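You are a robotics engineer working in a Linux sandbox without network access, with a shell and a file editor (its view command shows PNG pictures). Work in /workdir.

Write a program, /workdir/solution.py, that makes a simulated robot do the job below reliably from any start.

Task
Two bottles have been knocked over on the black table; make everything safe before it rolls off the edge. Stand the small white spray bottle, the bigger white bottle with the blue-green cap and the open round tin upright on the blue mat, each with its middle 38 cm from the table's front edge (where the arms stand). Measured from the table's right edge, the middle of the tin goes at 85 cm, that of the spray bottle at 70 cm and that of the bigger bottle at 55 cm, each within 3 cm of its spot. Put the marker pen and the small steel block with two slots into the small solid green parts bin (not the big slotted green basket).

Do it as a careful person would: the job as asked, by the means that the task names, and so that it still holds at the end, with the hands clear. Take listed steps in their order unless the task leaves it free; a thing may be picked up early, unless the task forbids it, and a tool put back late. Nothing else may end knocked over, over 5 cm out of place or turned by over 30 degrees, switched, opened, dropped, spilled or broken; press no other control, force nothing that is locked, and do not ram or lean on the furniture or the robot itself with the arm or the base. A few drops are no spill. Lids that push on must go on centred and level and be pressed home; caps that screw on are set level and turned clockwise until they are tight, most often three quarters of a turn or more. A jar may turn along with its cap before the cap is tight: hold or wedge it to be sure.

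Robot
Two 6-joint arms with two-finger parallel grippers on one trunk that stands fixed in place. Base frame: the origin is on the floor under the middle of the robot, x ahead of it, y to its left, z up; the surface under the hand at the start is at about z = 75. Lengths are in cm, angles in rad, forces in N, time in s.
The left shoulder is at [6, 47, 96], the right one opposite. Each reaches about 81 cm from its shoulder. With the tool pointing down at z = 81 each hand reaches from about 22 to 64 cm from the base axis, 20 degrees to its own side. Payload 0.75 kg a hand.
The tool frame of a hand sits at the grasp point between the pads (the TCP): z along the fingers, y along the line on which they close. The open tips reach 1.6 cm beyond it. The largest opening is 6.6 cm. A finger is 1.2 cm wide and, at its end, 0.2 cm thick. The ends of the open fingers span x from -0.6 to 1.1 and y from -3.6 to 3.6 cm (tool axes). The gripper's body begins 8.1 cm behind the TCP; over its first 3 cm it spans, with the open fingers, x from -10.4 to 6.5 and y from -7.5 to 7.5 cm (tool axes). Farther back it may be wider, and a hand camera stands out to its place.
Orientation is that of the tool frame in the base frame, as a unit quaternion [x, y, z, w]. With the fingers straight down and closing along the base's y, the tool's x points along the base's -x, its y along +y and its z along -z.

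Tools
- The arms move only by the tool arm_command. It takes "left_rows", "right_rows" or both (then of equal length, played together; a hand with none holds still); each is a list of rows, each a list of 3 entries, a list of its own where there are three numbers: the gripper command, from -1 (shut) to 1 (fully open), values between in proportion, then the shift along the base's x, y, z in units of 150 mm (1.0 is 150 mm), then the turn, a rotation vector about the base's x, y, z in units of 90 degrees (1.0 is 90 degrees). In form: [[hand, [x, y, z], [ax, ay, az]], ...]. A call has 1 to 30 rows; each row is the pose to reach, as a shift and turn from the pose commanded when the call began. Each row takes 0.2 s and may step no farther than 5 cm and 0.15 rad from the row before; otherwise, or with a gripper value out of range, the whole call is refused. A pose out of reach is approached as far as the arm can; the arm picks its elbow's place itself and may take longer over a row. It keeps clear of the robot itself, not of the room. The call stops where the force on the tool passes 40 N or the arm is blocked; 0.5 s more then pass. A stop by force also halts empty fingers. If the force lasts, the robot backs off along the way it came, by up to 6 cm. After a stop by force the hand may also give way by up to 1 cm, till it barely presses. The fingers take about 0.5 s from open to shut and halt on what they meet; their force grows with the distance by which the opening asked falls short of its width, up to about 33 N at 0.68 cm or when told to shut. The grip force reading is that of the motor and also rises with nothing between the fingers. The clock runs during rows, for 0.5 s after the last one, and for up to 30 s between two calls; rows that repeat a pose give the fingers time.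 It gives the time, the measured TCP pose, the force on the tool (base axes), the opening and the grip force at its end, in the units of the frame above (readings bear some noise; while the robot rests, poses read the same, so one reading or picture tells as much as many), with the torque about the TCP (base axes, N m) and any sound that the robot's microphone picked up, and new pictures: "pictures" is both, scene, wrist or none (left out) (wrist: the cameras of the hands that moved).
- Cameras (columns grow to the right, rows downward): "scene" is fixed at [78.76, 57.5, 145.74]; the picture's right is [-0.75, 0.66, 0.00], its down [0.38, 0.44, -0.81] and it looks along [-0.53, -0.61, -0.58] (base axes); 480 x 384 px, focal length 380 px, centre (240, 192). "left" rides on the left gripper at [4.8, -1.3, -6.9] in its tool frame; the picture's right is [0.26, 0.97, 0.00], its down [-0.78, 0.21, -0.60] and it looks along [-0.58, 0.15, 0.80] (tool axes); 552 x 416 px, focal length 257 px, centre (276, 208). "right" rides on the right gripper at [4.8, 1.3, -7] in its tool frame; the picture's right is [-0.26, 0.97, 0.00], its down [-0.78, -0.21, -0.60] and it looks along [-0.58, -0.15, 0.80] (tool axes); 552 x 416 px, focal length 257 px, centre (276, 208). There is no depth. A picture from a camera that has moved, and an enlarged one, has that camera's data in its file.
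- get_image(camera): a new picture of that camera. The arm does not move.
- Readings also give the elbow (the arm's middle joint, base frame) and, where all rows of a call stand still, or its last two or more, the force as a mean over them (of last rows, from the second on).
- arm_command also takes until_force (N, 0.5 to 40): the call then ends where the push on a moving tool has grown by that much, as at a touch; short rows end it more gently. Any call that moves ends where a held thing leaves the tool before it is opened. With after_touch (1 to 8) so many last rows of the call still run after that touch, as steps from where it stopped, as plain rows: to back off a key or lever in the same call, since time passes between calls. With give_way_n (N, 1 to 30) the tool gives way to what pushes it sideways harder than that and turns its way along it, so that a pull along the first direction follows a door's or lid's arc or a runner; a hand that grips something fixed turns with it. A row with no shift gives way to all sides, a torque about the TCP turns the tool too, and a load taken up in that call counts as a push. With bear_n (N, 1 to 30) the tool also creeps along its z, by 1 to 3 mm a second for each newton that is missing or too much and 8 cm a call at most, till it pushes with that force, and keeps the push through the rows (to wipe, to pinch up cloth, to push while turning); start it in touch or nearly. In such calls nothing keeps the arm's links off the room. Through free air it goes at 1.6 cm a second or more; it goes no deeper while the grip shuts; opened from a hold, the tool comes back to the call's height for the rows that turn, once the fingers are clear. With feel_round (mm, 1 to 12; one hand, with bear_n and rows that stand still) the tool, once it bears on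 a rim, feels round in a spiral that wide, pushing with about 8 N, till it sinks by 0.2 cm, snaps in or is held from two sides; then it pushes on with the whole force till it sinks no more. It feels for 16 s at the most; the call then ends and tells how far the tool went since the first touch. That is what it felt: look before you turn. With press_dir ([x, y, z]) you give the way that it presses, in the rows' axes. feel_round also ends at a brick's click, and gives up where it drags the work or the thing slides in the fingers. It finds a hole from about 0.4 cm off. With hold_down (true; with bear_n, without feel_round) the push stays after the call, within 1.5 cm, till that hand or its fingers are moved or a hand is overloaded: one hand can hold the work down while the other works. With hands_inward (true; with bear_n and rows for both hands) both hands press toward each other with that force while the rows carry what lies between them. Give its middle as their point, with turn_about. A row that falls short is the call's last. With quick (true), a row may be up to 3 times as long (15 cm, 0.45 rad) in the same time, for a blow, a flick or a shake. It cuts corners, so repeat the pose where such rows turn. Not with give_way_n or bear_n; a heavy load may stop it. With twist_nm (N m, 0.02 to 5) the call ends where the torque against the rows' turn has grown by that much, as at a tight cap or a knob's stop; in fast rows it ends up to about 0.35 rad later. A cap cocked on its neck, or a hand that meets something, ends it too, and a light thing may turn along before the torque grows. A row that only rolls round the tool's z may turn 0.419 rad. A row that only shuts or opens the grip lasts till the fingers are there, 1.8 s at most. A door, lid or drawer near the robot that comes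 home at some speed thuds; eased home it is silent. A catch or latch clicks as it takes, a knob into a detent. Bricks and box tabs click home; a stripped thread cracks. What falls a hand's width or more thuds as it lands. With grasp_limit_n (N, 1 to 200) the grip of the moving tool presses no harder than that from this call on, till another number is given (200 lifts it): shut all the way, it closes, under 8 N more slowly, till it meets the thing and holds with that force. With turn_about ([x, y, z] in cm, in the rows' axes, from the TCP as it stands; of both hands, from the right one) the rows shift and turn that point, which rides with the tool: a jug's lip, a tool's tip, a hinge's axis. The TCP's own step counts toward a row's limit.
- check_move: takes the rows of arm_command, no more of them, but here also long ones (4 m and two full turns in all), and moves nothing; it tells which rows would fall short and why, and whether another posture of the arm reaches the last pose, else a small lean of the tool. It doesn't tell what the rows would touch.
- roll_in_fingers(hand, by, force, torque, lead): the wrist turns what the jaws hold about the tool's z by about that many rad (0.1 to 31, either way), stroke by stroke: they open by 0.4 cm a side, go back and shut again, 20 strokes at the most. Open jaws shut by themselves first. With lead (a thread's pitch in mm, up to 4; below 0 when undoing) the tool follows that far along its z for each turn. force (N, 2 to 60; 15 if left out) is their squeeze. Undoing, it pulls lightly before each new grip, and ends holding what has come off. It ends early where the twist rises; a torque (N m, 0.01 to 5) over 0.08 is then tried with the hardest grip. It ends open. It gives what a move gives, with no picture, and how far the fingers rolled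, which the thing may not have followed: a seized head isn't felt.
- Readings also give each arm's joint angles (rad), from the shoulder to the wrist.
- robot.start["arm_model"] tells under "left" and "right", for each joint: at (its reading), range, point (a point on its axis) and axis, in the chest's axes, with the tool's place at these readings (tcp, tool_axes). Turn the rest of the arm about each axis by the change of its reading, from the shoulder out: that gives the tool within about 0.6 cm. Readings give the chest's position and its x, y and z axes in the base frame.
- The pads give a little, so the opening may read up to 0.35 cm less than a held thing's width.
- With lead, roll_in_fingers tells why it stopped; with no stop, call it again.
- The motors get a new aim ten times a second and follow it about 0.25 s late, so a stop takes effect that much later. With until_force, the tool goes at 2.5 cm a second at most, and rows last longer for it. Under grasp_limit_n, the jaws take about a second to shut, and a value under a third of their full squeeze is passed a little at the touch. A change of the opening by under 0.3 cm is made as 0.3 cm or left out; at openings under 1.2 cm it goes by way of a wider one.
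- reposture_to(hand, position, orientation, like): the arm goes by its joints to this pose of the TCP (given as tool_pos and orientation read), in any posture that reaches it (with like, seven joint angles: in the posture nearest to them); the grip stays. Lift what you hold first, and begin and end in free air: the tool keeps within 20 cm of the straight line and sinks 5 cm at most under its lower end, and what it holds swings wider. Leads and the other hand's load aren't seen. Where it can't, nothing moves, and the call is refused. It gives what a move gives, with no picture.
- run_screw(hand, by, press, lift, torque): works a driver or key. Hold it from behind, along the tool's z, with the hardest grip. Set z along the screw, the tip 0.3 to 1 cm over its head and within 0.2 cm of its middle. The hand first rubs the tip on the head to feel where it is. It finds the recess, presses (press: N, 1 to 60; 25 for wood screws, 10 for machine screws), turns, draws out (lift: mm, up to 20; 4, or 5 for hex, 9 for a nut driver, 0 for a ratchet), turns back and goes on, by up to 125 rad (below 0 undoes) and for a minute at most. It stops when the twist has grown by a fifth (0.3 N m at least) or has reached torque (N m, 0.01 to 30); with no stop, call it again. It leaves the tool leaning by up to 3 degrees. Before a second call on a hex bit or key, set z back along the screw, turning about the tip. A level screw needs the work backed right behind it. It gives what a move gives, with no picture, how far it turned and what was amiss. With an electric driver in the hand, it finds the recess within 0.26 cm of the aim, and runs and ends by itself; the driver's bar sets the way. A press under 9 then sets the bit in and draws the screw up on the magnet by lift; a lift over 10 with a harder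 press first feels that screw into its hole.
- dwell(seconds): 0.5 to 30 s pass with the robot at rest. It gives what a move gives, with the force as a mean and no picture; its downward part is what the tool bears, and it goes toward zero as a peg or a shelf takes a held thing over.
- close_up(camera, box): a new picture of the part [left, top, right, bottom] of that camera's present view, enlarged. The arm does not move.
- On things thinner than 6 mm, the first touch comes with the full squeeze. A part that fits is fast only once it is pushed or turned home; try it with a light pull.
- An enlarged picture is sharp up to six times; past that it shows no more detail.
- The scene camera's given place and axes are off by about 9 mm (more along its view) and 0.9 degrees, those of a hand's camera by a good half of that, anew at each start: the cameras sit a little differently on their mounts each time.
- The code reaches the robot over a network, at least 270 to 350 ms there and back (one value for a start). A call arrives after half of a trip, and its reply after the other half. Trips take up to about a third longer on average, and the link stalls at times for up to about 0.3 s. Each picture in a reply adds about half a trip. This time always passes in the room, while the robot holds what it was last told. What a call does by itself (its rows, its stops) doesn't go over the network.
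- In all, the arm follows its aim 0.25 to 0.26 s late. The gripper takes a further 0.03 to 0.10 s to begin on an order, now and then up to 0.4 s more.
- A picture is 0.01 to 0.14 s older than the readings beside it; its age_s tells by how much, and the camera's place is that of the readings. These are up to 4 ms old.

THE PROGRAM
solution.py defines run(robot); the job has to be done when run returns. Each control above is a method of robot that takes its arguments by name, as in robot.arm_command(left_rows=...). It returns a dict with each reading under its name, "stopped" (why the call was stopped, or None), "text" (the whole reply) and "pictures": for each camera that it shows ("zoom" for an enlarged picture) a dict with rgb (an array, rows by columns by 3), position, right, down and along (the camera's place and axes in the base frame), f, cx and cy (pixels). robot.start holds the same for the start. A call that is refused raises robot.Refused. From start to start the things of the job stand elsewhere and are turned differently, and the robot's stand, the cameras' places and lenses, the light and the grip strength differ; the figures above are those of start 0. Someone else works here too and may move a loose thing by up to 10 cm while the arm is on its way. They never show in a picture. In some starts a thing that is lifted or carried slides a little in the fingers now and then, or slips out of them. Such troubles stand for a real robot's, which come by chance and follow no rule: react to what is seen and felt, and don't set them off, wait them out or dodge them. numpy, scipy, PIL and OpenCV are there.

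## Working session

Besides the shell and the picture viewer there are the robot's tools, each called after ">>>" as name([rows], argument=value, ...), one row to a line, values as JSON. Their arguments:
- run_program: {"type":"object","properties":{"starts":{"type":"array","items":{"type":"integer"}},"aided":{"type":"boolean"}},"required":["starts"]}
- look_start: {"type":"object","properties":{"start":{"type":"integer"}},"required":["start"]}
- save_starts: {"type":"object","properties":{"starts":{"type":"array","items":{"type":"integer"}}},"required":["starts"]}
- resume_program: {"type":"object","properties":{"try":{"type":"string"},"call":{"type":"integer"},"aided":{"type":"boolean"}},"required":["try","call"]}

Start 0 reads:
clock: 0.0
left_tool_pos: [27.06, 10.46, 114.05]
left_orientation: [0.001, 1.0, 0.005, -0.003]
left_force: [1.5, -0.8, 0.6]
left_ft_torque: [-0.02, -0.04, 0.02]
left_finger_gap: 6.59
left_grasp_force: 0.1
left_joint angles: [1.047, 0.298, 0.0, 0.894, 0.0, 1.962, 1.045]
left_elbow: [13.29, 34.38, 122.88]
right_tool_pos: [26.82, -10.97, 114.26]
right_orientation: [-0.001, 1.0, -0.005, -0.004]
right_force: [-0.2, -0.6, -0.3]
right_ft_torque: [-0.01, 0.0, -0.01]
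right_finger_gap: 6.59
right_grasp_force: 0.1
right_joint angles: [1.045, 0.278, 0.0, 0.916, 0.002, 1.96, 1.044]
right_elbow: [13.01, -34.91, 123.2]
chest position: [-0.0, -0.0, 96.0]
chest axes: [[1.0, -0.0002, 0.0], [0.0002, 1.0, 0.0], [0.0, 0.0, 1.0]]
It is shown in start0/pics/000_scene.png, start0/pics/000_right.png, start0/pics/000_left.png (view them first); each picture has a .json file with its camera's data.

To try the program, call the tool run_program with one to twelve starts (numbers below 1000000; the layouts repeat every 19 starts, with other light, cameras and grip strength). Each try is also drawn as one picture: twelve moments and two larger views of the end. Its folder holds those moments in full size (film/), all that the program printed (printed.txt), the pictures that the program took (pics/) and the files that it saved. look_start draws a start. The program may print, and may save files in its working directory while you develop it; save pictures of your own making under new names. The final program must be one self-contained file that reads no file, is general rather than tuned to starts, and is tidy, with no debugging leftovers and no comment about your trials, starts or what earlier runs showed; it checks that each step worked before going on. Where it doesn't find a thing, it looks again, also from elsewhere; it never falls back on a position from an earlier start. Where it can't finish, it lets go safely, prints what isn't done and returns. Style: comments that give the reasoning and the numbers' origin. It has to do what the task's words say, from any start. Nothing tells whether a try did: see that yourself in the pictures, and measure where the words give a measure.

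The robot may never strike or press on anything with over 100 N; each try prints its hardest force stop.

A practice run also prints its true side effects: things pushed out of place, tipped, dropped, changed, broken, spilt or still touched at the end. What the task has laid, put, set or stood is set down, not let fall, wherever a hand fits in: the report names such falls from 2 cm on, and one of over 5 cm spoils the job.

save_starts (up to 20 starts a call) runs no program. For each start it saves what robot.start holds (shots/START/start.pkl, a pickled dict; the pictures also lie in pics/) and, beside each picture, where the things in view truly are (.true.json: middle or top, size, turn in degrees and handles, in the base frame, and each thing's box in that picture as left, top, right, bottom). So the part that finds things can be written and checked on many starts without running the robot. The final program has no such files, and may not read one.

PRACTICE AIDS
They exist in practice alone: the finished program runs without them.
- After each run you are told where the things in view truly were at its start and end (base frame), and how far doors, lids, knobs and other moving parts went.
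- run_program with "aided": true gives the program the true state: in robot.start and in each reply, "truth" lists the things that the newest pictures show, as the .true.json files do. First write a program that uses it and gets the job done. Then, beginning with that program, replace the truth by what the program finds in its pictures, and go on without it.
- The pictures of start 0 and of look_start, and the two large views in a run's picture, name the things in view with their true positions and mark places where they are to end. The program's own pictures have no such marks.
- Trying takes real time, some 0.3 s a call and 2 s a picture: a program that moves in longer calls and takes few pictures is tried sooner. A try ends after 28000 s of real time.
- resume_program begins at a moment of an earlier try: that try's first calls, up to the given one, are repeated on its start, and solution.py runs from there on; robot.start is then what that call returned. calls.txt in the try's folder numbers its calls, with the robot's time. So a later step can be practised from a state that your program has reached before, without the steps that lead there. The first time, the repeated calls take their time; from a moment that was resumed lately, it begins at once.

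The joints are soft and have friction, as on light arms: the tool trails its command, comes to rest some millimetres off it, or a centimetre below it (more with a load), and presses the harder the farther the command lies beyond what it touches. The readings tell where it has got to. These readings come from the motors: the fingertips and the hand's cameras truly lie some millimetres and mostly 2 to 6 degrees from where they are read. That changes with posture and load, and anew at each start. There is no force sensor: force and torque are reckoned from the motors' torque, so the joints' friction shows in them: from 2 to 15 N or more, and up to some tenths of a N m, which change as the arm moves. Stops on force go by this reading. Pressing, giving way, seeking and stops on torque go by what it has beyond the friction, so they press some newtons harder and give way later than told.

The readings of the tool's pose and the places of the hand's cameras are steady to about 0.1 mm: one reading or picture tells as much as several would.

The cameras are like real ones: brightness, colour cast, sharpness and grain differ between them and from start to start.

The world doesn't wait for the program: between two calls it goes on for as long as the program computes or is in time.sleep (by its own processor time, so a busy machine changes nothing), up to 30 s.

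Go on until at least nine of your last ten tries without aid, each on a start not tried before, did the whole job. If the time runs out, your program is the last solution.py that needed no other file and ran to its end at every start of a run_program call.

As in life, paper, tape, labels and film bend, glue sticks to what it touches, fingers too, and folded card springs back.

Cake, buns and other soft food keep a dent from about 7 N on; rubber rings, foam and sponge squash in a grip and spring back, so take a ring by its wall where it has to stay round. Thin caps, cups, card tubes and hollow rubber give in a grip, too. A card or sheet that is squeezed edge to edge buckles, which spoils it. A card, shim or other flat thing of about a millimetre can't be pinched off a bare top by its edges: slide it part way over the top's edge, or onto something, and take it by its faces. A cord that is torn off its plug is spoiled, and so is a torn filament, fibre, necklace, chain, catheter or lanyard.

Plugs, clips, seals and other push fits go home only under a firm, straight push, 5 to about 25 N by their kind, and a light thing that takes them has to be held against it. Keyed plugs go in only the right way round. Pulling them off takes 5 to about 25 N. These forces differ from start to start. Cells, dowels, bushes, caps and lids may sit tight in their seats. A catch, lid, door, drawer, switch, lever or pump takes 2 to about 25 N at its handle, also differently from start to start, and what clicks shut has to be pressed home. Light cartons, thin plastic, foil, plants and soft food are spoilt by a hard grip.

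```bash
cd /workdir; ls -laR . | head -50; cat start0/pics/*.json; nproc; python3 -c "import numpy, scipy, cv2, PIL; print(numpy.__version__, scipy.__version__, cv2.__version__, PIL.__version__)"; python3 --version
```

```text
.:
total 16
drwxr-xr-x  4 agent agent 4096 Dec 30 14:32 .
drwxr-xr-x 22 root  root  4096 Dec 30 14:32 ..
drwxr-xr-x  2 agent agent 4096 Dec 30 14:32 pics
drwxr-xr-x  3 agent agent 4096 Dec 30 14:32 start0

./pics:
total 8
drwxr-xr-x 2 agent agent 4096 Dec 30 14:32 .
drwxr-xr-x 4 agent agent 4096 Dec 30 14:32 ..

./start0:
total 12
drwxr-xr-x 3 agent agent 4096 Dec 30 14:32 .
drwxr-xr-x 4 agent agent 4096 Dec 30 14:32 ..
drwxr-xr-x 2 agent agent 4096 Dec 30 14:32 pics

./start0/pics:
total 940
drwxr-xr-x 2 agent agent   4096 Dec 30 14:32 .
drwxr-xr-x 3 agent agent   4096 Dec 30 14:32 ..
-rw-r--r-- 1 agent agent    194 Jan  1  1970 000_left.json
-rw-r--r-- 1 agent agent 317023 Jan  1  1970 000_left.png
-rw-r--r-- 1 agent agent    196 Jan  1  1970 000_right.json
-rw-r--r-- 1 agent agent 325692 Jan  1  1970 000_right.png
-rw-r--r-- 1 agent agent    194 Jan  1  1970 000_scene.json
-rw-r--r-- 1 agent agent 293599 Jan  1  1970 000_scene.png
{"position": [22.3, 9.07, 120.95], "right": [-0.2547, 0.9669, 0.0105], "down": [0.7796, 0.1988, 0.5939], "along": [0.5722, 0.1595, -0.8044], "f": 257.0, "cx": 276.0, "cy": 208.0, "age_s": 0.042}{"position": [22.23, -9.68, 121.26], "right": [0.2533, 0.9673, -0.0124], "down": [0.781, -0.197, 0.5926], "along": [0.5708, -0.1598, -0.8054], "f": 257.0, "cx": 276.0, "cy": 208.0, "age_s": 0.056}{"position": [78.76, 57.5, 145.74], "right": [-0.7531, 0.6579, 0.0], "down": [0.3831, 0.4385, -0.813], "along": [-0.5349, -0.6123, -0.5822], "f": 380.2, "cx": 240.0, "cy": 192.0, "age_s": 0.038}2
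2.3.5 1.16.1 4.12.0 12.3.0
Python 3.13.15
```

View /workdir/start0/pics/000_scene.png

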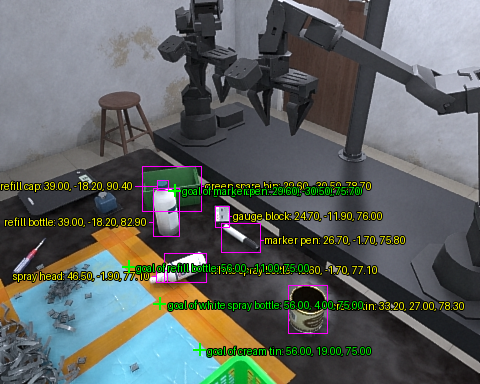

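View /workdir/start0/pics/000_right.png

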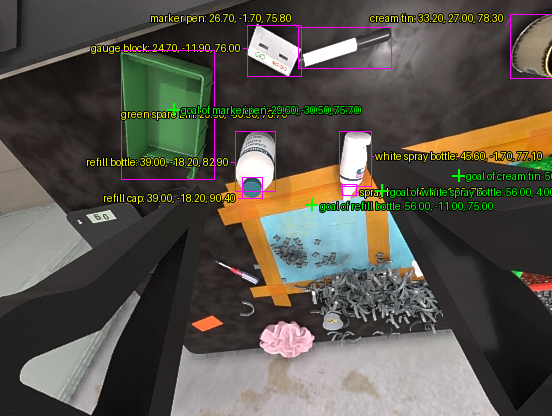

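View /workdir/start0/pics/000_left.png

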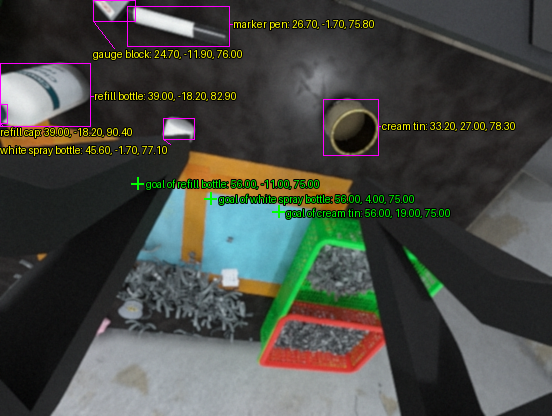

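>>> save_starts(starts=[0,1,2,3,4,5,6,7,8,9,10,11,12,13,14,15,16,17,18])

```text
shots/0: start.pkl, pics/000_scene.true.json, pics/000_right.true.json, pics/000_left.true.json
shots/1: start.pkl, pics/000_scene.true.json, pics/000_right.true.json, pics/000_left.true.json
shots/2: start.pkl, pics/000_scene.true.json, pics/000_right.true.json, pics/000_left.true.json
shots/3: start.pkl, pics/000_scene.true.json, pics/000_right.true.json, pics/000_left.true.json
shots/4: start.pkl, pics/000_scene.true.json, pics/000_right.true.json, pics/000_left.true.json
shots/5: start.pkl, pics/000_scene.true.json, pics/000_right.true.json, pics/000_left.true.json
shots/6: start.pkl, pics/000_scene.true.json, pics/000_right.true.json, pics/000_left.true.json
shots/7: start.pkl, pics/000_scene.true.json, pics/000_right.true.json, pics/000_left.true.json
shots/8: start.pkl, pics/000_scene.true.json, pics/000_right.true.json, pics/000_left.true.json
shots/9: start.pkl, pics/000_scene.true.json, pics/000_right.true.json, pics/000_left.true.json
shots/10: start.pkl, pics/000_scene.true.json, pics/000_right.true.json, pics/000_left.true.json
shots/11: start.pkl, pics/000_scene.true.json, pics/000_right.true.json, pics/000_left.true.json
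shots/12: start.pkl, pics/000_scene.true.json, pics/000_right.true.json, pics/000_left.true.json
shots/13: start.pkl, pics/000_scene.true.json, pics/000_right.true.json, pics/000_left.true.json
shots/14: start.pkl, pics/000_scene.true.json, pics/000_right.true.json, pics/000_left.true.json
shots/15: start.pkl, pics/000_scene.true.json, pics/000_right.true.json, pics/000_left.true.json
shots/16: start.pkl, pics/000_scene.true.json, pics/000_right.true.json, pics/000_left.true.json
shots/17: start.pkl, pics/000_scene.true.json, pics/000_right.true.json, pics/000_left.true.json
shots/18: start.pkl, pics/000_scene.true.json, pics/000_right.true.json, pics/000_left.true.json
```

```bash
cd /workdir; ls -R shots/0; cat shots/0/pics/000_scene.true.json; echo; python3 -c "
import pickle
d=pickle.load(open('shots/0/start.pkl','rb'))
for k,v in d.items():
    if k=='pictures':
        for c,p in v.items(): print(c,{a:(b if a!='rgb' else b.shape) for a,b in p.items()})
    else: print(k,repr(v))
"
```

```text
shots/0:
pics
start.pkl

shots/0/pics:
000_left.json
000_left.png
000_left.true.json
000_right.json
000_right.png
000_right.true.json
000_scene.json
000_scene.png
000_scene.true.json
{"time_s": 0.0, "things": [{"name": "white spray bottle", "centre": [45.6, -1.7, 77.1], "size": [4.4, 4.4, 10.8], "yaw": -103.0, "tilt": 90, "foot_top_z": [74.4, 79.9], "box": [164, 253, 206, 282]}, {"name": "blue mat", "top": [59.0, 0.0, 75.0], "size": [44.0, 14.0], "yaw": -90.0}, {"name": "refill bottle", "centre": [39.0, -18.2, 82.9], "size": [5.8, 5.8, 15.8], "yaw": -90.0, "tilt": 0, "foot_top_z": [75.0, 90.8], "box": [153, 188, 179, 236]}, {"name": "cream tin", "centre": [33.2, 27.0, 78.3], "size": [7.2, 7.2, 6.6], "yaw": 172.0, "tilt": 0, "foot_top_z": [75.0, 81.6], "box": [288, 285, 327,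 333]}, {"name": "gauge block", "centre": [24.7, -11.9, 76.0], "size": [7.0, 4.0, 2.0], "yaw": 51.0, "tilt": 0, "foot_top_z": [75.0, 77.0], "box": [215, 206, 229, 227]}, {"name": "green spare bin", "centre": [29.6, -30.5, 78.7], "size": [11.0, 17.0, 7.5], "yaw": 61.0, "tilt": 0, "foot_top_z": [75.0, 82.5], "handles": [[36.8, -34.5, 78.7]], "box": [142, 166, 201, 211]}, {"name": "marker pen", "centre": [26.7, -1.7, 75.8], "size": [13.5, 2.0, 1.8], "yaw": 93.0, "tilt": 145, "foot_top_z": [74.4, 77.2], "box": [221, 223, 260, 252]}, {"name": "refill cap", "centre": [39.0, -18.2, 90.4], "size": [2.7, 2.7, 1.4], "yaw": -90.0, "tilt": 0, "foot_top_z": [89.7, 91.1], "box": [157, 180, 168, 190]}, {"name": "spray head", "centre": [46.5, -1.9, 77.1], "size": [2.6, 2.6, 11.2], "yaw": -103.0, "tilt": 90, "foot_top_z": [75.5, 78.7], "box": [156, 270, 167, 282]}]}
stopped None
text 'clock: 0.0\nleft_tool_pos: [27.06, 10.46, 114.05]\nleft_orientation: [0.001, 1.0, 0.005, -0.003]\nleft_force: [1.5, -0.8, 0.6]\nleft_ft_torque: [-0.02, -0.04, 0.02]\nleft_finger_gap: 6.59\nleft_grasp_force: 0.1\nleft_joint angles: [1.047, 0.298, 0.0, 0.894, 0.0, 1.962, 1.045]\nleft_elbow: [13.29, 34.38, 122.88]\nright_tool_pos: [26.82, -10.97, 114.26]\nright_orientation: [-0.001, 1.0, -0.005, -0.004]\nright_force: [-0.2, -0.6, -0.3]\nright_ft_torque: [-0.01, 0.0, -0.01]\nright_finger_gap: 6.59\nright_grasp_force: 0.1\nright_joint angles: [1.045, 0.278, 0.0, 0.916, 0.002, 1.96, 1.044]\nright_elbow: [13.01, -34.91, 123.2]\nchest position: [-0.0, -0.0, 96.0]\nchest axes: [[1.0, -0.0002, 0.0], [0.0002, 1.0, 0.0], [0.0, 0.0, 1.0]]'
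clock 0.0
left_tool_pos [27.06, 10.46, 114.05]
left_orientation [0.001, 1.0, 0.005, -0.003]
left_force [1.5, -0.8, 0.6]
left_ft_torque [-0.02, -0.04, 0.02]
left_finger_gap 6.59
left_grasp_force 0.1
left_joint angles [1.047, 0.298, 0.0, 0.894, 0.0, 1.962, 1.045]
left_elbow [13.29, 34.38, 122.88]
right_tool_pos [26.82, -10.97, 114.26]
right_orientation [-0.001, 1.0, -0.005, -0.004]
right_force [-0.2, -0.6, -0.3]
right_ft_torque [-0.01, 0.0, -0.01]
right_finger_gap 6.59
right_grasp_force 0.1
right_joint angles [1.045, 0.278, 0.0, 0.916, 0.002, 1.96, 1.044]
right_elbow [13.01, -34.91, 123.2]
chest position [-0.0, -0.0, 96.0]
chest axes [[1.0, -0.0002, 0.0], [0.0002, 1.0, 0.0], [0.0, 0.0, 1.0]]
scene {'position': array([ 78.76,  57.5 , 145.74]), 'right': array([-0.7531,  0.6579,  0.    ]), 'down': array([ 0.3831,  0.4385, -0.813 ]), 'along': array([-0.5349, -0.6123, -0.5822]), 'f': 380.2, 'cx': 240.0, 'cy': 192.0, 'age_s': 0.038, 'rgb': (384, 480, 3)}
right {'position': array([ 22.23,  -9.68, 121.26]), 'right': array([ 0.2533,  0.9673, -0.0124]), 'down': array([ 0.781 , -0.197 ,  0.5926]), 'along': array([ 0.5708, -0.1598, -0.8054]), 'f': 257.0, 'cx': 276.0, 'cy': 208.0, 'age_s': 0.056, 'rgb': (416, 552, 3)}
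left {'position': array([ 22.3 ,   9.07, 120.95]), 'right': array([-0.2547,  0.9669,  0.0105]), 'down': array([0.7796, 0.1988, 0.5939]), 'along': array([ 0.5722,  0.1595, -0.8044]), 'f': 257.0, 'cx': 276.0, 'cy': 208.0, 'age_s': 0.042, 'rgb': (416, 552, 3)}
arm_model {'left': {'at': [1.04772, 0.29828, 0.0, 0.89361, 0.00052, 1.9614, 1.04563], 'range': [[-3.05433, 3.05433], [-1.81514, 1.22173], [0.0, 0.0], [0.03491, 3.10669], [-3.05433, 3.05433], [-1.8326, 2.19911], [-3.05433, 3.05433]], 'point': [[6.0, 47.0, -4.8], [6.0, 47.0, 0.0], [6.0, 47.0, 0.0], [13.25, 34.43, 26.92], [22.53, 18.33, 34.32], [27.17, 10.29, 38.02], [27.11, 10.39, 27.55]], 'axis': [[0.0, 0.0, -1.0], [0.8663, 0.4996, 0.0], [0.0, 0.0, 0.0], [0.8663, 0.4996, 0.0], [-0.4642, 0.8048, -0.3699], [0.8664, 0.4994, -0.0004], [0.0063, -0.01, 0.9999]], 'slides': [False, False, False, False, False, False, False], 'tcp': [27.06, 10.48, 18.05], 'tool_axes': [[-1.0, 0.0014, 0.0055], [0.0014, 0.9999, 0.01], [-0.0055, 0.01, -0.9999]]}, 'right': {'at': [1.04563, 0.27768, 0.0, 0.91665, 0.00244, 1.96018, 1.04336], 'range': [[-3.05433, 3.05433], [-1.81514, 1.22173], [0.0, 0.0], [0.03491, 3.10669], [-3.05433, 3.05433], [-1.8326, 2.19911], [-3.05433, 3.05433]], 'point': [[6.0, -47.0, -4.81], [6.0, -47.0, 0.0], [6.0, -47.0, 0.0], [12.99, -34.93, 27.22], [22.32, -18.84, 34.57], [26.98, -10.79, 38.25], [26.89, -10.89, 27.77]], 'axis': [[0.0, 0.0, 1.0], [-0.8653, 0.5013, 0.0], [0.0, 0.0, 0.0], [-0.8653, 0.5013, 0.0], [0.4662, 0.8047, 0.3676], [-0.8657, 0.5005, 0.0022], [-0.0084, -0.0101, -0.9999]], 'slides': [False, False, False, False, False, False, False], 'tcp': [26.82, -10.99, 18.27], 'tool_axes': [[-1.0, -0.0024, 0.0076], [-0.0025, 0.9999, -0.01], [-0.0076, -0.0101, -0.9999]]}}
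```

```bash
cd /workdir; python3 -c "
import json,pickle,numpy as np
for s in range(19):
    th={}
    for c in ['scene','left','right']:
        for t in json.load(open(f'shots/{s}/pics/000_{c}.true.json'))['things']:
            th[t['name']]=t
    d=pickle.load(open(f'shots/{s}/start.pkl','rb'))
    print('---',s, d['left_tool_pos'], d['right_tool_pos'], d['chest position'], d['chest axes'][0], d['pictures']['scene']['position'], d['pictures']['scene']['f'], d['pictures']['left']['f'], d['pictures']['right']['f'])
    for n,t in sorted(th.items()):
        print('   %-20s'%n, t.get('centre',t.get('top')), t['size'], t['yaw'], t.get('tilt'), t.get('foot_top_z'))
"
```

```text
--- 0 [27.06, 10.46, 114.05] [26.82, -10.97, 114.26] [-0.0, -0.0, 96.0] [1.0, -0.0002, 0.0] [ 78.76  57.5  145.74] 380.2 257.0 257.0
   blue mat             [59.0, 0.0, 75.0] [44.0, 14.0] -90.0 None None
   cream tin            [33.2, 27.0, 78.3] [7.2, 7.2, 6.6] 172.0 0 [75.0, 81.6]
   gauge block          [24.7, -11.9, 76.0] [7.0, 4.0, 2.0] 51.0 0 [75.0, 77.0]
   green spare bin      [29.6, -30.5, 78.7] [11.0, 17.0, 7.5] 61.0 0 [75.0, 82.5]
   marker pen           [26.7, -1.7, 75.8] [13.5, 2.0, 1.8] 93.0 145 [74.4, 77.2]
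   refill bottle        [39.0, -18.2, 82.9] [5.8, 5.8, 15.8] -90.0 0 [75.0, 90.8]
   refill cap           [39.0, -18.2, 90.4] [2.7, 2.7, 1.4] -90.0 0 [89.7, 91.1]
   spray head           [46.5, -1.9, 77.1] [2.6, 2.6, 11.2] -103.0 90 [75.5, 78.7]
   white spray bottle   [45.6, -1.7, 77.1] [4.4, 4.4, 10.8] -103.0 90 [74.4, 79.9]
--- 1 [30.31, 18.4, 111.67] [39.65, -47.03, 111.09] [0.01, -0.0, 95.99] [1.0, 0.0, 0.0] [ 17.72 -64.07 168.89] 392.9 257.0 257.0
   blue mat             [59.0, 10.0, 75.0] [44.0, 14.0] -90.0 None NoneTraceback (most recent call last):
  File "<string>", line 11, in <module>
    print('   %-20s'%n, t.get('centre',t.get('top')), t['size'], t['yaw'], t.get('tilt'), t.get('foot_top_z'))
                                                      ~^^^^^^^^
KeyError: 'size'
```

```bash
cd /workdir; mkdir -p view; python3 -c "
import pickle,numpy as np,cv2
ims=[pickle.load(open(f'shots/{s}/start.pkl','rb'))['pictures'] for s in range(19)]
for k,(a,b) in enumerate([(0,6),(6,12),(12,18)]):
    rows=[np.hstack([cv2.resize(ims[s]['scene']['rgb'],None,fx=1.33,fy=1.33,interpolation=cv2.INTER_CUBIC) for s in range(r,r+3)]) for r in range(a,b,3)]
    cv2.imwrite(f'view/scene{k}.png',np.vstack(rows)[:,:,::-1])
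"
```

```text
(no output)
```

```bash
cd /workdir; python3 -c "
import json,pickle,numpy as np
for s in range(19):
    th={}
    for c in ['scene','left','right']:
        for t in json.load(open(f'shots/{s}/pics/000_{c}.true.json'))['things']:
            if t['name'] not in th or 'size' in t: th[t['name']]=t
    d=pickle.load(open(f'shots/{s}/start.pkl','rb'))
    print('---',s, d['left_tool_pos'], d['right_tool_pos'], d['pictures']['scene']['position'], d['pictures']['scene']['f'], d['pictures']['left']['f'], d['pictures']['right']['f'])
    for n,t in sorted(th.items()):
        if n in ('refill cap','spray head'): continue
        print('   %-20s'%n, t.get('centre',t.get('top')), t.get('size'), t.get('yaw'), t.get('tilt'), t if 'size' not in t else '')
"
```

```text
--- 0 [27.06, 10.46, 114.05] [26.82, -10.97, 114.26] [ 78.76  57.5  145.74] 380.2 257.0 257.0
   blue mat             [59.0, 0.0, 75.0] [44.0, 14.0] -90.0 None 
   cream tin            [33.2, 27.0, 78.3] [7.2, 7.2, 6.6] 172.0 0 
   gauge block          [24.7, -11.9, 76.0] [7.0, 4.0, 2.0] 51.0 0 
   green spare bin      [29.6, -30.5, 78.7] [11.0, 17.0, 7.5] 61.0 0 
   marker pen           [26.7, -1.7, 75.8] [13.5, 2.0, 1.8] 93.0 145 
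   refill bottle        [39.0, -18.2, 82.9] [5.8, 5.8, 15.8] -90.0 0 
   white spray bottle   [45.6, -1.7, 77.1] [4.4, 4.4, 10.8] -103.0 90 
--- 1 [30.31, 18.4, 111.67] [39.65, -47.03, 111.09] [ 17.72 -64.07 168.89] 392.9 257.0 257.0
   blue mat             [59.0, 10.0, 75.0] [44.0, 14.0] -90.0 None 
   counter key          [47.9, -29.0, 80.8] None None None {'name': 'counter key', 'centre': [47.9, -29.0, 80.8], 'handles': [[47.9, -29.0, 81.0]], 'moves': 'slides', 'axis': [0.0, 0.0, -1.0], 'now': -0.0, 'shut_open': [0.0, 0.6]}
   cream tin            [34.7, 29.8, 78.3] [7.2, 7.2, 6.6] -25.0 0 
   gauge block          [35.3, 3.0, 76.0] [7.0, 4.0, 2.0] 117.0 0 
   green spare bin      [26.2, -37.1, 78.7] [11.0, 17.0, 7.5] 90.0 0 
   marker pen           [41.3, 19.3, 75.8] [13.5, 2.0, 1.8] -153.0 54 
   parts scale          [55.0, -46.8, 75.9] [17.0, 22.0, 1.8] -90.0 0 
   parts scale tare button [46.4, -52.3, 76.9] None None None {'name': 'parts scale tare button', 'centre': [46.4, -52.3, 76.9], 'handles': [[46.4, -52.3, 77.1]], 'moves': 'slides', 'axis': [0.0, 0.0, -1.0], 'now': -0.0, 'shut_open': [0.0, 0.2], 'box': [347, 377, 355, 384]}
   refill bottle        [39.0, -8.2, 82.9] [5.8, 5.8, 15.8] -90.0 0 
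   reset knob           [47.7, -31.9, 78.0] None None None {'name': 'reset knob', 'centre': [47.7, -31.9, 78.0], 'handles': [[47.7, -32.1, 78.0]], 'moves': 'turns', 'axis': [0.0, 1.0, 0.0], 'pivot': [47.7, -31.3, 78.0], 'now': -0.0, 'shut_open': [0.0, 360.0]}
   spray button         [36.9, 10.3, 87.8] None None None {'name': 'spray button', 'centre': [36.9, 10.3, 87.8], 'moves': 'slides', 'axis': [0.0, 0.0, -1.0], 'now': -0.0, 'shut_open': [0.0, 0.5], 'box': [237, 143, 242, 151]}
   tally counter        [47.5, -29.0, 77.3] [6.6, 7.0, 4.6] -90.0 0 
   white spray bottle   [36.9, 10.3, 80.4] [4.4, 4.4, 10.8] -91.0 0 
--- 2 [30.44, 18.19, 111.68] [26.48, -11.71, 111.62] [ 64.13  55.75 154.69] 362.6 257.0 257.0
   blue mat             [54.0, 5.0, 75.0] [44.0, 14.0] -90.0 None 
   counter key          [42.9, -34.0, 80.8] None None None {'name': 'counter key', 'centre': [42.9, -34.0, 80.8], 'handles': [[42.9, -34.0, 81.0]], 'moves': 'slides', 'axis': [0.0, 0.0, -1.0], 'now': -0.0, 'shut_open': [0.0, 0.6], 'box': [124, 170, 132, 176]}
   cream tin            [26.9, 24.9, 78.3] [7.2, 7.2, 6.6] 40.0 0 
   gauge block          [37.3, -2.2, 76.0] [7.0, 4.0, 2.0] -138.0 0 
   green spare bin      [28.0, -38.1, 78.7] [11.0, 17.0, 7.5] 0.0 0 
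   marker pen           [32.5, 9.8, 75.9] [13.5, 2.0, 1.8] -17.0 0 
   refill bottle        [34.0, -13.2, 82.9] [5.8, 5.8, 15.8] -90.0 0 
   spray button         [32.0, 5.4, 87.8] None None None {'name': 'spray button', 'centre': [32.0, 5.4, 87.8], 'moves': 'slides', 'axis': [0.0, 0.0, -1.0], 'now': -0.0, 'shut_open': [0.0, 0.5], 'box': [223, 215, 229, 224]}
   tally counter        [42.5, -34.0, 77.3] [6.6, 7.0, 4.6] -90.0 0 
   white spray bottle   [32.0, 5.4, 80.4] [4.4, 4.4, 10.8] -90.0 0 
--- 3 [27.25, 10.05, 111.57] [25.8, -13.3, 111.64] [ 72.81 -77.64 148.94] 408.7 257.0 257.0
   blue mat             [54.0, 5.0, 75.0] [44.0, 14.0] -90.0 None 
   counter key          [42.9, -34.0, 80.8] None None None {'name': 'counter key', 'centre': [42.9, -34.0, 80.8], 'handles': [[42.9, -34.0, 81.0]], 'moves': 'slides', 'axis': [0.0, 0.0, -1.0], 'now': -0.0, 'shut_open': [0.0, 0.6], 'box': [213, 300, 225, 310]}
   cream tin            [28.3, 23.5, 78.3] [7.2, 7.2, 6.6] 117.0 0 
   gauge block          [39.8, -19.7, 76.0] [7.0, 4.0, 2.0] -91.0 0 
   green spare bin      [27.0, -40.2, 78.7] [11.0, 17.0, 7.5] -151.0 0 
   marker pen           [33.8, 2.4, 75.9] [13.5, 2.0, 1.8] 124.0 0 
   refill bottle        [34.0, -13.2, 82.9] [5.8, 5.8, 15.8] -90.0 0 
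   reset knob           [42.7, -36.9, 78.0] None None None {'name': 'reset knob', 'centre': [42.7, -36.9, 78.0], 'handles': [[42.7, -37.1, 78.0]], 'moves': 'turns', 'axis': [0.0, 1.0, 0.0], 'pivot': [42.7, -36.3, 78.0], 'now': -0.0, 'shut_open': [0.0, 360.0], 'box': [205, 317, 216, 329]}
   spray button         [44.7, 14.7, 77.1] None None None {'name': 'spray button', 'centre': [44.7, 14.7, 77.1], 'moves': 'slides', 'axis': [-0.84, -0.54, 0.01], 'now': -0.0, 'shut_open': [0.0, 0.5]}
   tally counter        [42.5, -34.0, 77.3] [6.6, 7.0, 4.6] -90.0 0 
   white spray bottle   [38.5, 10.7, 77.2] [4.4, 4.4, 10.8] -57.0 91 
--- 4 [31.42, 16.47, 111.67] [27.46, -9.36, 111.59] [ 93.28  23.99 162.86] 440.7 257.0 257.0
   blue mat             [59.0, 5.0, 75.0] [44.0, 14.0] -90.0 None 
   counter key          [47.9, -34.0, 80.8] None None None {'name': 'counter key', 'centre': [47.9, -34.0, 80.8], 'handles': [[47.9, -34.0, 81.0]], 'moves': 'slides', 'axis': [0.0, 0.0, -1.0], 'now': -0.0, 'shut_open': [0.0, 0.6], 'box': [80, 213, 91, 222]}
   cream tin            [31.5, 30.3, 78.3] [7.2, 7.2, 6.6] 59.0 0 
   gauge block          [37.3, -3.3, 76.0] [7.0, 4.0, 2.0] -91.0 0 
   green spare bin      [31.8, -36.2, 78.7] [11.0, 17.0, 7.5] 107.0 0 
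   marker pen           [39.1, 12.5, 75.9] [13.5, 2.0, 1.8] -177.0 0 
   refill bottle        [39.0, -13.2, 82.9] [5.8, 5.8, 15.8] -90.0 0 
   spray button         [37.0, 5.4, 87.8] None None None {'name': 'spray button', 'centre': [37.0, 5.4, 87.8], 'moves': 'slides', 'axis': [0.0, 0.0, -1.0], 'now': -0.0, 'shut_open': [0.0, 0.5], 'box': [255, 209, 262, 219]}
   white spray bottle   [37.0, 5.4, 80.4] [4.4, 4.4, 10.8] -90.0 0 
--- 5 [27.51, 9.39, 111.57] [26.23, -12.35, 111.65] [ 55.67 -62.27 178.4 ] 340.0 257.0 257.0
   blue mat             [59.0, 5.0, 75.0] [44.0, 14.0] -90.0 None 
   counter key          [47.9, -34.0, 80.8] None None None {'name': 'counter key', 'centre': [47.9, -34.0, 80.8], 'handles': [[47.9, -34.0, 81.0]], 'moves': 'slides', 'axis': [0.0, 0.0, -1.0], 'now': -0.0, 'shut_open': [0.0, 0.6], 'box': [256, 286, 265, 294]}
   cream tin            [30.6, 34.3, 78.3] [7.2, 7.2, 6.6] -124.0 0 
   gauge block          [46.5, -14.9, 76.0] [7.0, 4.0, 2.0] 119.0 0 
   green spare bin      [30.1, -45.0, 78.7] [11.0, 17.0, 7.5] -146.0 0 
   marker pen           [43.3, -1.7, 75.8] [13.5, 2.0, 1.8] 10.0 54 
   refill bottle        [39.0, -13.2, 82.9] [5.8, 5.8, 15.8] -90.0 0 
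   spray button         [36.9, 5.4, 87.8] None None None {'name': 'spray button', 'centre': [36.9, 5.4, 87.8], 'moves': 'slides', 'axis': [0.0, 0.0, -1.0], 'now': -0.0, 'shut_open': [0.0, 0.5]}
   white spray bottle   [36.9, 5.4, 80.4] [4.4, 4.4, 10.8] -91.0 0 
--- 6 [26.96, 10.72, 111.62] [39.71, -46.97, 111.14] [100.53 -49.91 160.12] 428.6 257.0 257.0
   blue mat             [59.0, 5.0, 75.0] [44.0, 14.0] -90.0 None 
   counter key          [47.9, -34.0, 80.8] None None None {'name': 'counter key', 'centre': [47.9, -34.0, 80.8], 'handles': [[47.9, -34.0, 81.0]], 'moves': 'slides', 'axis': [0.0, 0.0, -1.0], 'now': -0.0, 'shut_open': [0.0, 0.6], 'box': [182, 288, 193, 298]}
   cream tin            [32.7, 14.8, 78.3] [7.2, 7.2, 6.6] 151.0 0 
   gauge block          [35.6, -9.4, 76.0] [7.0, 4.0, 2.0] 133.0 0 
   green spare bin      [27.2, -44.9, 78.7] [11.0, 17.0, 7.5] 137.0 0 
   marker pen           [36.4, 1.4, 75.9] [13.5, 2.0, 1.8] -12.0 0 
   parts scale          [55.0, -51.8, 75.9] [17.0, 22.0, 1.8] -90.0 0 
   parts scale tare button [46.4, -57.3, 76.9] None None None {'name': 'parts scale tare button', 'centre': [46.4, -57.3, 76.9], 'handles': [[46.4, -57.3, 77.1]], 'moves': 'slides', 'axis': [0.0, 0.0, -1.0], 'now': -0.0, 'shut_open': [0.0, 0.2], 'box': [79, 340, 88, 349]}
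   refill bottle        [46.6, -23.9, 77.9] [5.8, 5.8, 15.8] 45.0 90 
   reset knob           [47.7, -36.9, 78.0] None None None {'name': 'reset knob', 'centre': [47.7, -36.9, 78.0], 'handles': [[47.7, -37.1, 78.0]], 'moves': 'turns', 'axis': [0.0, 1.0, 0.0], 'pivot': [47.7, -36.3, 78.0], 'now': -0.0, 'shut_open': [0.0, 360.0], 'box': [172, 299, 181, 310]}
   spray button         [37.0, 5.4, 87.8] None None None {'name': 'spray button', 'centre': [37.0, 5.4, 87.8], 'moves': 'slides', 'axis': [0.0, 0.0, -1.0], 'now': -0.0, 'shut_open': [0.0, 0.5], 'box': [306, 177, 313, 186]}
   tally counter        [47.5, -34.0, 77.3] [6.6, 7.0, 4.6] -90.0 0 
   white spray bottle   [37.0, 5.4, 80.4] [4.4, 4.4, 10.8] -90.0 0 
--- 7 [27.75, 8.6, 111.57] [30.81, -17.57, 111.66] [ 82.3   53.1  152.18] 368.2 257.0 257.0
   blue mat             [64.0, 5.0, 75.0] [44.0, 14.0] -90.0 None 
   counter key          [52.9, -34.0, 80.8] None None None {'name': 'counter key', 'centre': [52.9, -34.0, 80.8], 'handles': [[52.9, -34.0, 81.0]], 'moves': 'slides', 'axis': [0.0, 0.0, -1.0], 'now': -0.0, 'shut_open': [0.0, 0.6], 'box': [134, 171, 142, 177]}
   cream tin            [39.3, 14.1, 78.3] [7.2, 7.2, 6.6] 90.0 0 
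   gauge block          [31.7, -8.7, 76.0] [7.0, 4.0, 2.0] -84.0 0 
   green spare bin      [32.9, -41.1, 78.7] [11.0, 17.0, 7.5] 165.0 0 
   marker pen           [40.7, 1.9, 75.9] [13.5, 2.0, 1.8] -15.0 0 
   refill bottle        [44.0, -13.2, 82.9] [5.8, 5.8, 15.8] -90.0 0 
   reset knob           [52.7, -36.9, 78.0] None None None {'name': 'reset knob', 'centre': [52.7, -36.9, 78.0], 'handles': [[52.7, -37.1, 78.0]], 'moves': 'turns', 'axis': [0.0, 1.0, 0.0], 'pivot': [52.7, -36.3, 78.0], 'now': -0.0, 'shut_open': [0.0, 360.0]}
   spray button         [42.0, 5.4, 87.8] None None None {'name': 'spray button', 'centre': [42.0, 5.4, 87.8], 'moves': 'slides', 'axis': [0.0, 0.0, -1.0], 'now': -0.0, 'shut_open': [0.0, 0.5], 'box': [245, 211, 251, 220]}
   tally counter        [52.5, -34.0, 77.3] [6.6, 7.0, 4.6] -90.0 0 
   white spray bottle   [42.0, 5.4, 80.4] [4.4, 4.4, 10.8] -90.0 0 
--- 8 [30.09, 18.71, 115.55] [28.02, -7.7, 113.8] [ 94.46  82.32 182.28] 527.5 257.0 257.0
   blue mat             [59.0, 10.0, 75.0] [44.0, 14.0] -90.0 None 
   counter key          [47.9, -29.0, 80.8] None None None {'name': 'counter key', 'centre': [47.9, -29.0, 80.8], 'handles': [[47.9, -29.0, 81.0]], 'moves': 'slides', 'axis': [0.0, 0.0, -1.0], 'now': -0.0, 'shut_open': [0.0, 0.6], 'box': [93, 180, 102, 186]}
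   cream tin            [30.6, 41.8, 78.3] [7.2, 7.2, 6.6] 169.0 0 
   gauge block          [31.7, -7.0, 76.0] [7.0, 4.0, 2.0] -74.0 0 
   green spare bin      [29.8, -40.6, 78.7] [11.0, 17.0, 7.5] -168.0 0 
   marker pen           [37.9, 17.5, 75.9] [13.5, 2.0, 1.8] -12.0 0 
   refill bottle        [39.0, -8.2, 82.9] [5.8, 5.8, 15.8] -90.0 0 
   spray button         [37.0, 10.4, 87.8] None None None {'name': 'spray button', 'centre': [37.0, 10.4, 87.8], 'moves': 'slides', 'axis': [0.0, 0.0, -1.0], 'now': -0.0, 'shut_open': [0.0, 0.5], 'box': [210, 217, 216, 226]}
   white spray bottle   [37.0, 10.4, 80.4] [4.4, 4.4, 10.8] -90.0 0 
--- 9 [25.98, 12.94, 111.67] [27.85, -8.08, 111.52] [ 38.97  68.82 148.59] 361.4 257.0 257.0
   blue mat             [59.0, 5.0, 75.0] [44.0, 14.0] -90.0 None 
   counter key          [47.9, -34.0, 80.8] None None None {'name': 'counter key', 'centre': [47.9, -34.0, 80.8], 'handles': [[47.9, -34.0, 81.0]], 'moves': 'slides', 'axis': [0.0, 0.0, -1.0], 'now': -0.0, 'shut_open': [0.0, 0.6], 'box': [153, 161, 160, 167]}
   cream tin            [29.9, 25.3, 78.3] [7.2, 7.2, 6.6] 167.0 0 
   gauge block          [32.7, -7.4, 76.0] [7.0, 4.0, 2.0] 32.0 0 
   green spare bin      [29.9, -26.3, 78.7] [11.0, 17.0, 7.5] 57.0 0 
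   marker pen           [37.7, 7.3, 76.0] [13.5, 2.0, 1.8] -78.0 72 
   refill bottle        [39.0, -13.2, 82.9] [5.8, 5.8, 15.8] -90.0 0 
   spray button         [53.5, 5.6, 77.2] None None None {'name': 'spray button', 'centre': [53.5, 5.6, 77.2], 'moves': 'slides', 'axis': [-1.0, 0.0, 0.0], 'now': -0.0, 'shut_open': [0.0, 0.5], 'box': [132, 264, 139, 271]}
   white spray bottle   [46.1, 5.6, 77.2] [4.4, 4.4, 10.8] -90.0 90 
--- 10 [26.19, 12.48, 111.61] [25.8, -13.3, 111.66] [ 69.96  55.53 161.1 ] 373.8 257.0 257.0
   blue mat             [64.0, 5.0, 75.0] [44.0, 14.0] -90.0 None 
   cream tin            [38.4, 30.6, 78.3] [7.2, 7.2, 6.6] 151.0 0 
   gauge block          [37.0, -3.4, 76.0] [7.0, 4.0, 2.0] -174.0 0 
   green spare bin      [30.7, -45.6, 78.7] [11.0, 17.0, 7.5] -133.0 0 
   marker pen           [39.6, 7.5, 75.8] [13.5, 2.0, 1.8] -99.0 54 
   refill bottle        [44.0, -13.2, 82.9] [5.8, 5.8, 15.8] -90.0 0 
   spray button         [54.0, 10.8, 77.2] None None None {'name': 'spray button', 'centre': [54.0, 10.8, 77.2], 'moves': 'slides', 'axis': [-0.99, -0.1, 0.0], 'now': -0.0, 'shut_open': [0.0, 0.5], 'box': [188, 274, 196, 283]}
   white spray bottle   [46.7, 10.0, 77.2] [4.4, 4.4, 10.8] 96.0 90 
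--- 11 [26.86, 11.03, 111.59] [27.61, -8.84, 111.53] [ 77.42  94.49 163.49] 527.5 257.0 257.0
   blue mat             [59.0, 5.0, 75.0] [44.0, 14.0] -90.0 None 
   counter key          [47.9, -34.0, 80.8] None None None {'name': 'counter key', 'centre': [47.9, -34.0, 80.8], 'handles': [[47.9, -34.0, 81.0]], 'moves': 'slides', 'axis': [0.0, 0.0, -1.0], 'now': -0.0, 'shut_open': [0.0, 0.6], 'box': [111, 190, 120, 196]}
   cream tin            [30.3, 32.1, 78.3] [7.2, 7.2, 6.6] 45.0 0 
   gauge block          [26.8, -9.2, 76.0] [7.0, 4.0, 2.0] -14.0 0 
   green spare bin      [31.4, -31.9, 78.7] [11.0, 17.0, 7.5] -139.0 0 
   marker pen           [37.3, 15.7, 75.9] [13.5, 2.0, 1.8] -112.0 0 
   refill bottle        [39.0, -13.2, 82.9] [5.8, 5.8, 15.8] -90.0 0 
   spray button         [37.0, 5.4, 87.8] None None None {'name': 'spray button', 'centre': [37.0, 5.4, 87.8], 'moves': 'slides', 'axis': [0.0, 0.0, -1.0], 'now': -0.0, 'shut_open': [0.0, 0.5], 'box': [206, 232, 213, 242]}
   white spray bottle   [37.0, 5.4, 80.4] [4.4, 4.4, 10.8] -90.0 0 
--- 12 [27.82, 8.17, 111.56] [26.5, -11.85, 111.58] [ 76.1   35.38 166.44] 403.7 257.0 257.0
   blue mat             [64.0, 0.0, 75.0] [44.0, 14.0] -90.0 None 
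   cream tin            [37.5, 12.8, 78.3] [7.2, 7.2, 6.6] 118.0 0 
   gauge block          [50.8, -6.2, 76.0] [7.0, 4.0, 2.0] -83.0 0 
   green spare bin      [33.6, -29.9, 78.7] [11.0, 17.0, 7.5] 178.0 0 
   marker pen           [43.6, 5.0, 75.9] [13.5, 2.0, 1.8] -175.0 0 
   refill bottle        [44.0, -18.2, 82.9] [5.8, 5.8, 15.8] -90.0 0 
   spray button         [42.0, 0.4, 87.8] None None None {'name': 'spray button', 'centre': [42.0, 0.4, 87.8], 'moves': 'slides', 'axis': [0.0, 0.0, -1.0], 'now': -0.0, 'shut_open': [0.0, 0.5], 'box': [235, 206, 241, 215]}
   white spray bottle   [42.0, 0.4, 80.4] [4.4, 4.4, 10.8] -90.0 0 
--- 13 [26.59, 39.68, 118.41] [30.07, -47.03, 115.85] [ 94.66  55.93 167.41] 370.9 257.0 257.0
   blue mat             [64.0, 30.0, 75.0] [44.0, 14.0] -90.0 None 
   cream tin            [39.3, 53.9, 78.3] [7.2, 7.2, 6.6] -62.0 0 
   gauge block          [30.3, 13.5, 76.0] [7.0, 4.0, 2.0] -148.0 0 
   green spare bin      [29.8, -21.1, 78.7] [11.0, 17.0, 7.5] -164.0 0 
   marker pen           [39.6, 14.2, 75.9] [13.5, 2.0, 1.8] -114.0 18 
   refill bottle        [44.1, 11.7, 82.9] [5.8, 5.8, 15.8] -90.0 0 
   spray button         [42.0, 30.6, 87.8] None None None {'name': 'spray button', 'centre': [42.0, 30.6, 87.8], 'moves': 'slides', 'axis': [0.0, 0.0, -1.0], 'now': -0.0, 'shut_open': [0.0, 0.5], 'box': [266, 234, 272, 243]}
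   white spray bottle   [42.0, 30.6, 80.4] [4.4, 4.4, 10.8] -89.0 0 
--- 14 [26.66, 11.48, 111.68] [25.98, -12.86, 111.63] [106.64 -46.6  204.82] 527.5 257.0 257.0
   blue mat             [64.0, 5.0, 75.0] [44.0, 14.0] -90.0 None 
   cream tin            [38.0, 30.0, 78.3] [7.2, 7.2, 6.6] -118.0 0 
   gauge block          [44.5, -24.0, 76.0] [7.0, 4.0, 2.0] 115.0 0 
   green spare bin      [31.2, -43.9, 78.7] [11.0, 17.0, 7.5] -64.0 0 
   marker pen           [42.2, 14.4, 75.9] [13.5, 2.0, 1.8] -165.0 0 
   refill bottle        [44.0, -13.2, 82.9] [5.8, 5.8, 15.8] -90.0 0 
   spray button         [42.0, 5.4, 87.8] None None None {'name': 'spray button', 'centre': [42.0, 5.4, 87.8], 'moves': 'slides', 'axis': [0.0, 0.0, -1.0], 'now': -0.0, 'shut_open': [0.0, 0.5], 'box': [291, 187, 297, 195]}
   white spray bottle   [42.0, 5.4, 80.4] [4.4, 4.4, 10.8] -90.0 0 
--- 15 [27.41, 9.63, 111.49] [31.15, -16.97, 111.66] [ 81.    42.8  158.43] 375.7 257.0 257.0
   blue mat             [64.0, 0.0, 75.0] [44.0, 14.0] -90.0 None 
   counter key          [52.9, -39.0, 80.8] None None None {'name': 'counter key', 'centre': [52.9, -39.0, 80.8], 'handles': [[52.9, -39.0, 81.0]], 'moves': 'slides', 'axis': [0.0, 0.0, -1.0], 'now': -0.0, 'shut_open': [0.0, 0.6], 'box': [112, 167, 120, 174]}
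   cream tin            [36.7, 10.9, 78.3] [7.2, 7.2, 6.6] 96.0 0 
   gauge block          [31.1, -20.7, 76.0] [7.0, 4.0, 2.0] -143.0 0 
   green spare bin      [35.7, -42.1, 78.7] [11.0, 17.0, 7.5] 80.0 0 
   marker pen           [41.0, -9.0, 75.9] [13.5, 2.0, 1.8] -120.0 0 
   refill bottle        [44.0, -18.2, 82.9] [5.8, 5.8, 15.8] -90.0 0 
   spray button         [42.0, 0.4, 87.8] None None None {'name': 'spray button', 'centre': [42.0, 0.4, 87.8], 'moves': 'slides', 'axis': [0.0, 0.0, -1.0], 'now': -0.0, 'shut_open': [0.0, 0.5], 'box': [232, 206, 238, 214]}
   white spray bottle   [42.0, 0.4, 80.4] [4.4, 4.4, 10.8] -90.0 0 
--- 16 [27.6, 8.98, 111.55] [27.18, -10.19, 111.59] [ 73.84 -80.06 191.78] 527.5 257.0 257.0
   blue mat             [54.0, 5.0, 75.0] [44.0, 14.0] -90.0 None 
   counter key          [42.9, -34.0, 80.8] None None None {'name': 'counter key', 'centre': [42.9, -34.0, 80.8], 'handles': [[42.9, -34.0, 81.0]], 'moves': 'slides', 'axis': [0.0, 0.0, -1.0], 'now': -0.0, 'shut_open': [0.0, 0.6], 'box': [212, 319, 223, 329]}
   cream tin            [28.1, 26.9, 78.3] [7.2, 7.2, 6.6] -109.0 0 
   gauge block          [41.4, -11.3, 76.0] [7.0, 4.0, 2.0] -147.0 0 
   green spare bin      [26.9, -36.0, 78.7] [11.0, 17.0, 7.5] -9.0 0 
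   marker pen           [29.8, -0.4, 75.8] [13.5, 2.0, 1.8] 134.0 145 
   refill bottle        [34.0, -13.2, 82.9] [5.8, 5.8, 15.8] -90.0 0 
   spray button         [43.2, 13.5, 77.2] None None None {'name': 'spray button', 'centre': [43.2, 13.5, 77.2], 'moves': 'slides', 'axis': [-0.79, -0.62, 0.0], 'now': -0.0, 'shut_open': [0.0, 0.5], 'box': [299, 193, 305, 199]}
   tally counter        [42.5, -34.0, 77.3] [6.6, 7.0, 4.6] -90.0 0 
   white spray bottle   [37.4, 8.9, 77.2] [4.4, 4.4, 10.8] -52.0 90 
--- 17 [30.31, 18.38, 115.49] [27.76, -8.49, 111.59] [ 91.29  33.84 164.62] 412.7 257.0 257.0
   blue mat             [59.0, 5.0, 75.0] [44.0, 14.0] -90.0 None 
   counter key          [47.9, -34.0, 80.8] None None None {'name': 'counter key', 'centre': [47.9, -34.0, 80.8], 'handles': [[47.9, -34.0, 81.0]], 'moves': 'slides', 'axis': [0.0, 0.0, -1.0], 'now': -0.0, 'shut_open': [0.0, 0.6], 'box': [81, 218, 91, 225]}
   cream tin            [29.4, 37.2, 78.3] [7.2, 7.2, 6.6] -46.0 0 
   gauge block          [34.1, -5.4, 76.0] [7.0, 4.0, 2.0] -9.0 0 
   green spare bin      [32.4, -33.3, 78.7] [11.0, 17.0, 7.5] 37.0 0 
   marker pen           [36.7, 16.7, 75.9] [13.5, 2.0, 1.8] -71.0 0 
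   refill bottle        [39.0, -13.2, 82.9] [5.8, 5.8, 15.8] -90.0 0 
   spray button         [37.0, 5.4, 87.8] None None None {'name': 'spray button', 'centre': [37.0, 5.4, 87.8], 'moves': 'slides', 'axis': [0.0, 0.0, -1.0], 'now': -0.0, 'shut_open': [0.0, 0.5], 'box': [234, 221, 240, 230]}
   white spray bottle   [37.0, 5.4, 80.4] [4.4, 4.4, 10.8] -90.0 0 
--- 18 [28.08, 7.5, 111.55] [30.23, -18.32, 114.18] [ 59.93  89.67 169.4 ] 527.5 257.0 257.0
   blue mat             [54.0, 0.0, 75.0] [44.0, 14.0] -90.0 None 
   counter key          [42.9, -39.0, 80.8] None None None {'name': 'counter key', 'centre': [42.9, -39.0, 80.8], 'handles': [[42.9, -39.0, 81.0]], 'moves': 'slides', 'axis': [0.0, 0.0, -1.0], 'now': -0.0, 'shut_open': [0.0, 0.6], 'box': [165, 166, 173, 172]}
   cream tin            [24.7, 10.0, 78.3] [7.2, 7.2, 6.6] 110.0 0 
   gauge block          [31.6, -7.0, 76.0] [7.0, 4.0, 2.0] 65.0 0 
   green spare bin      [28.3, -26.3, 78.7] [11.0, 17.0, 7.5] 72.0 0 
   marker pen           [32.0, -1.0, 75.8] [13.5, 2.0, 1.8] 0.0 54 
   refill bottle        [34.0, -18.2, 82.9] [5.8, 5.8, 15.8] -90.0 0 
   reset knob           [42.7, -41.9, 78.0] None None None {'name': 'reset knob', 'centre': [42.7, -41.9, 78.0], 'handles': [[42.7, -42.1, 78.0]], 'moves': 'turns', 'axis': [0.0, 1.0, 0.0], 'pivot': [42.7, -41.3, 78.0], 'now': -0.0, 'shut_open': [0.0, 360.0]}
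   spray button         [31.7, 16.5, 77.2] None None None {'name': 'spray button', 'centre': [31.7, 16.5, 77.2], 'moves': 'slides', 'axis': [-0.15, -0.99, 0.0], 'now': -0.0, 'shut_open': [0.0, 0.5], 'box': [264, 305, 271, 315]}
   tally counter        [42.5, -39.0, 77.3] [6.6, 7.0, 4.6] -90.0 0 
   white spray bottle   [30.6, 9.2, 77.2] [4.4, 4.4, 10.8] 171.0 90 
```

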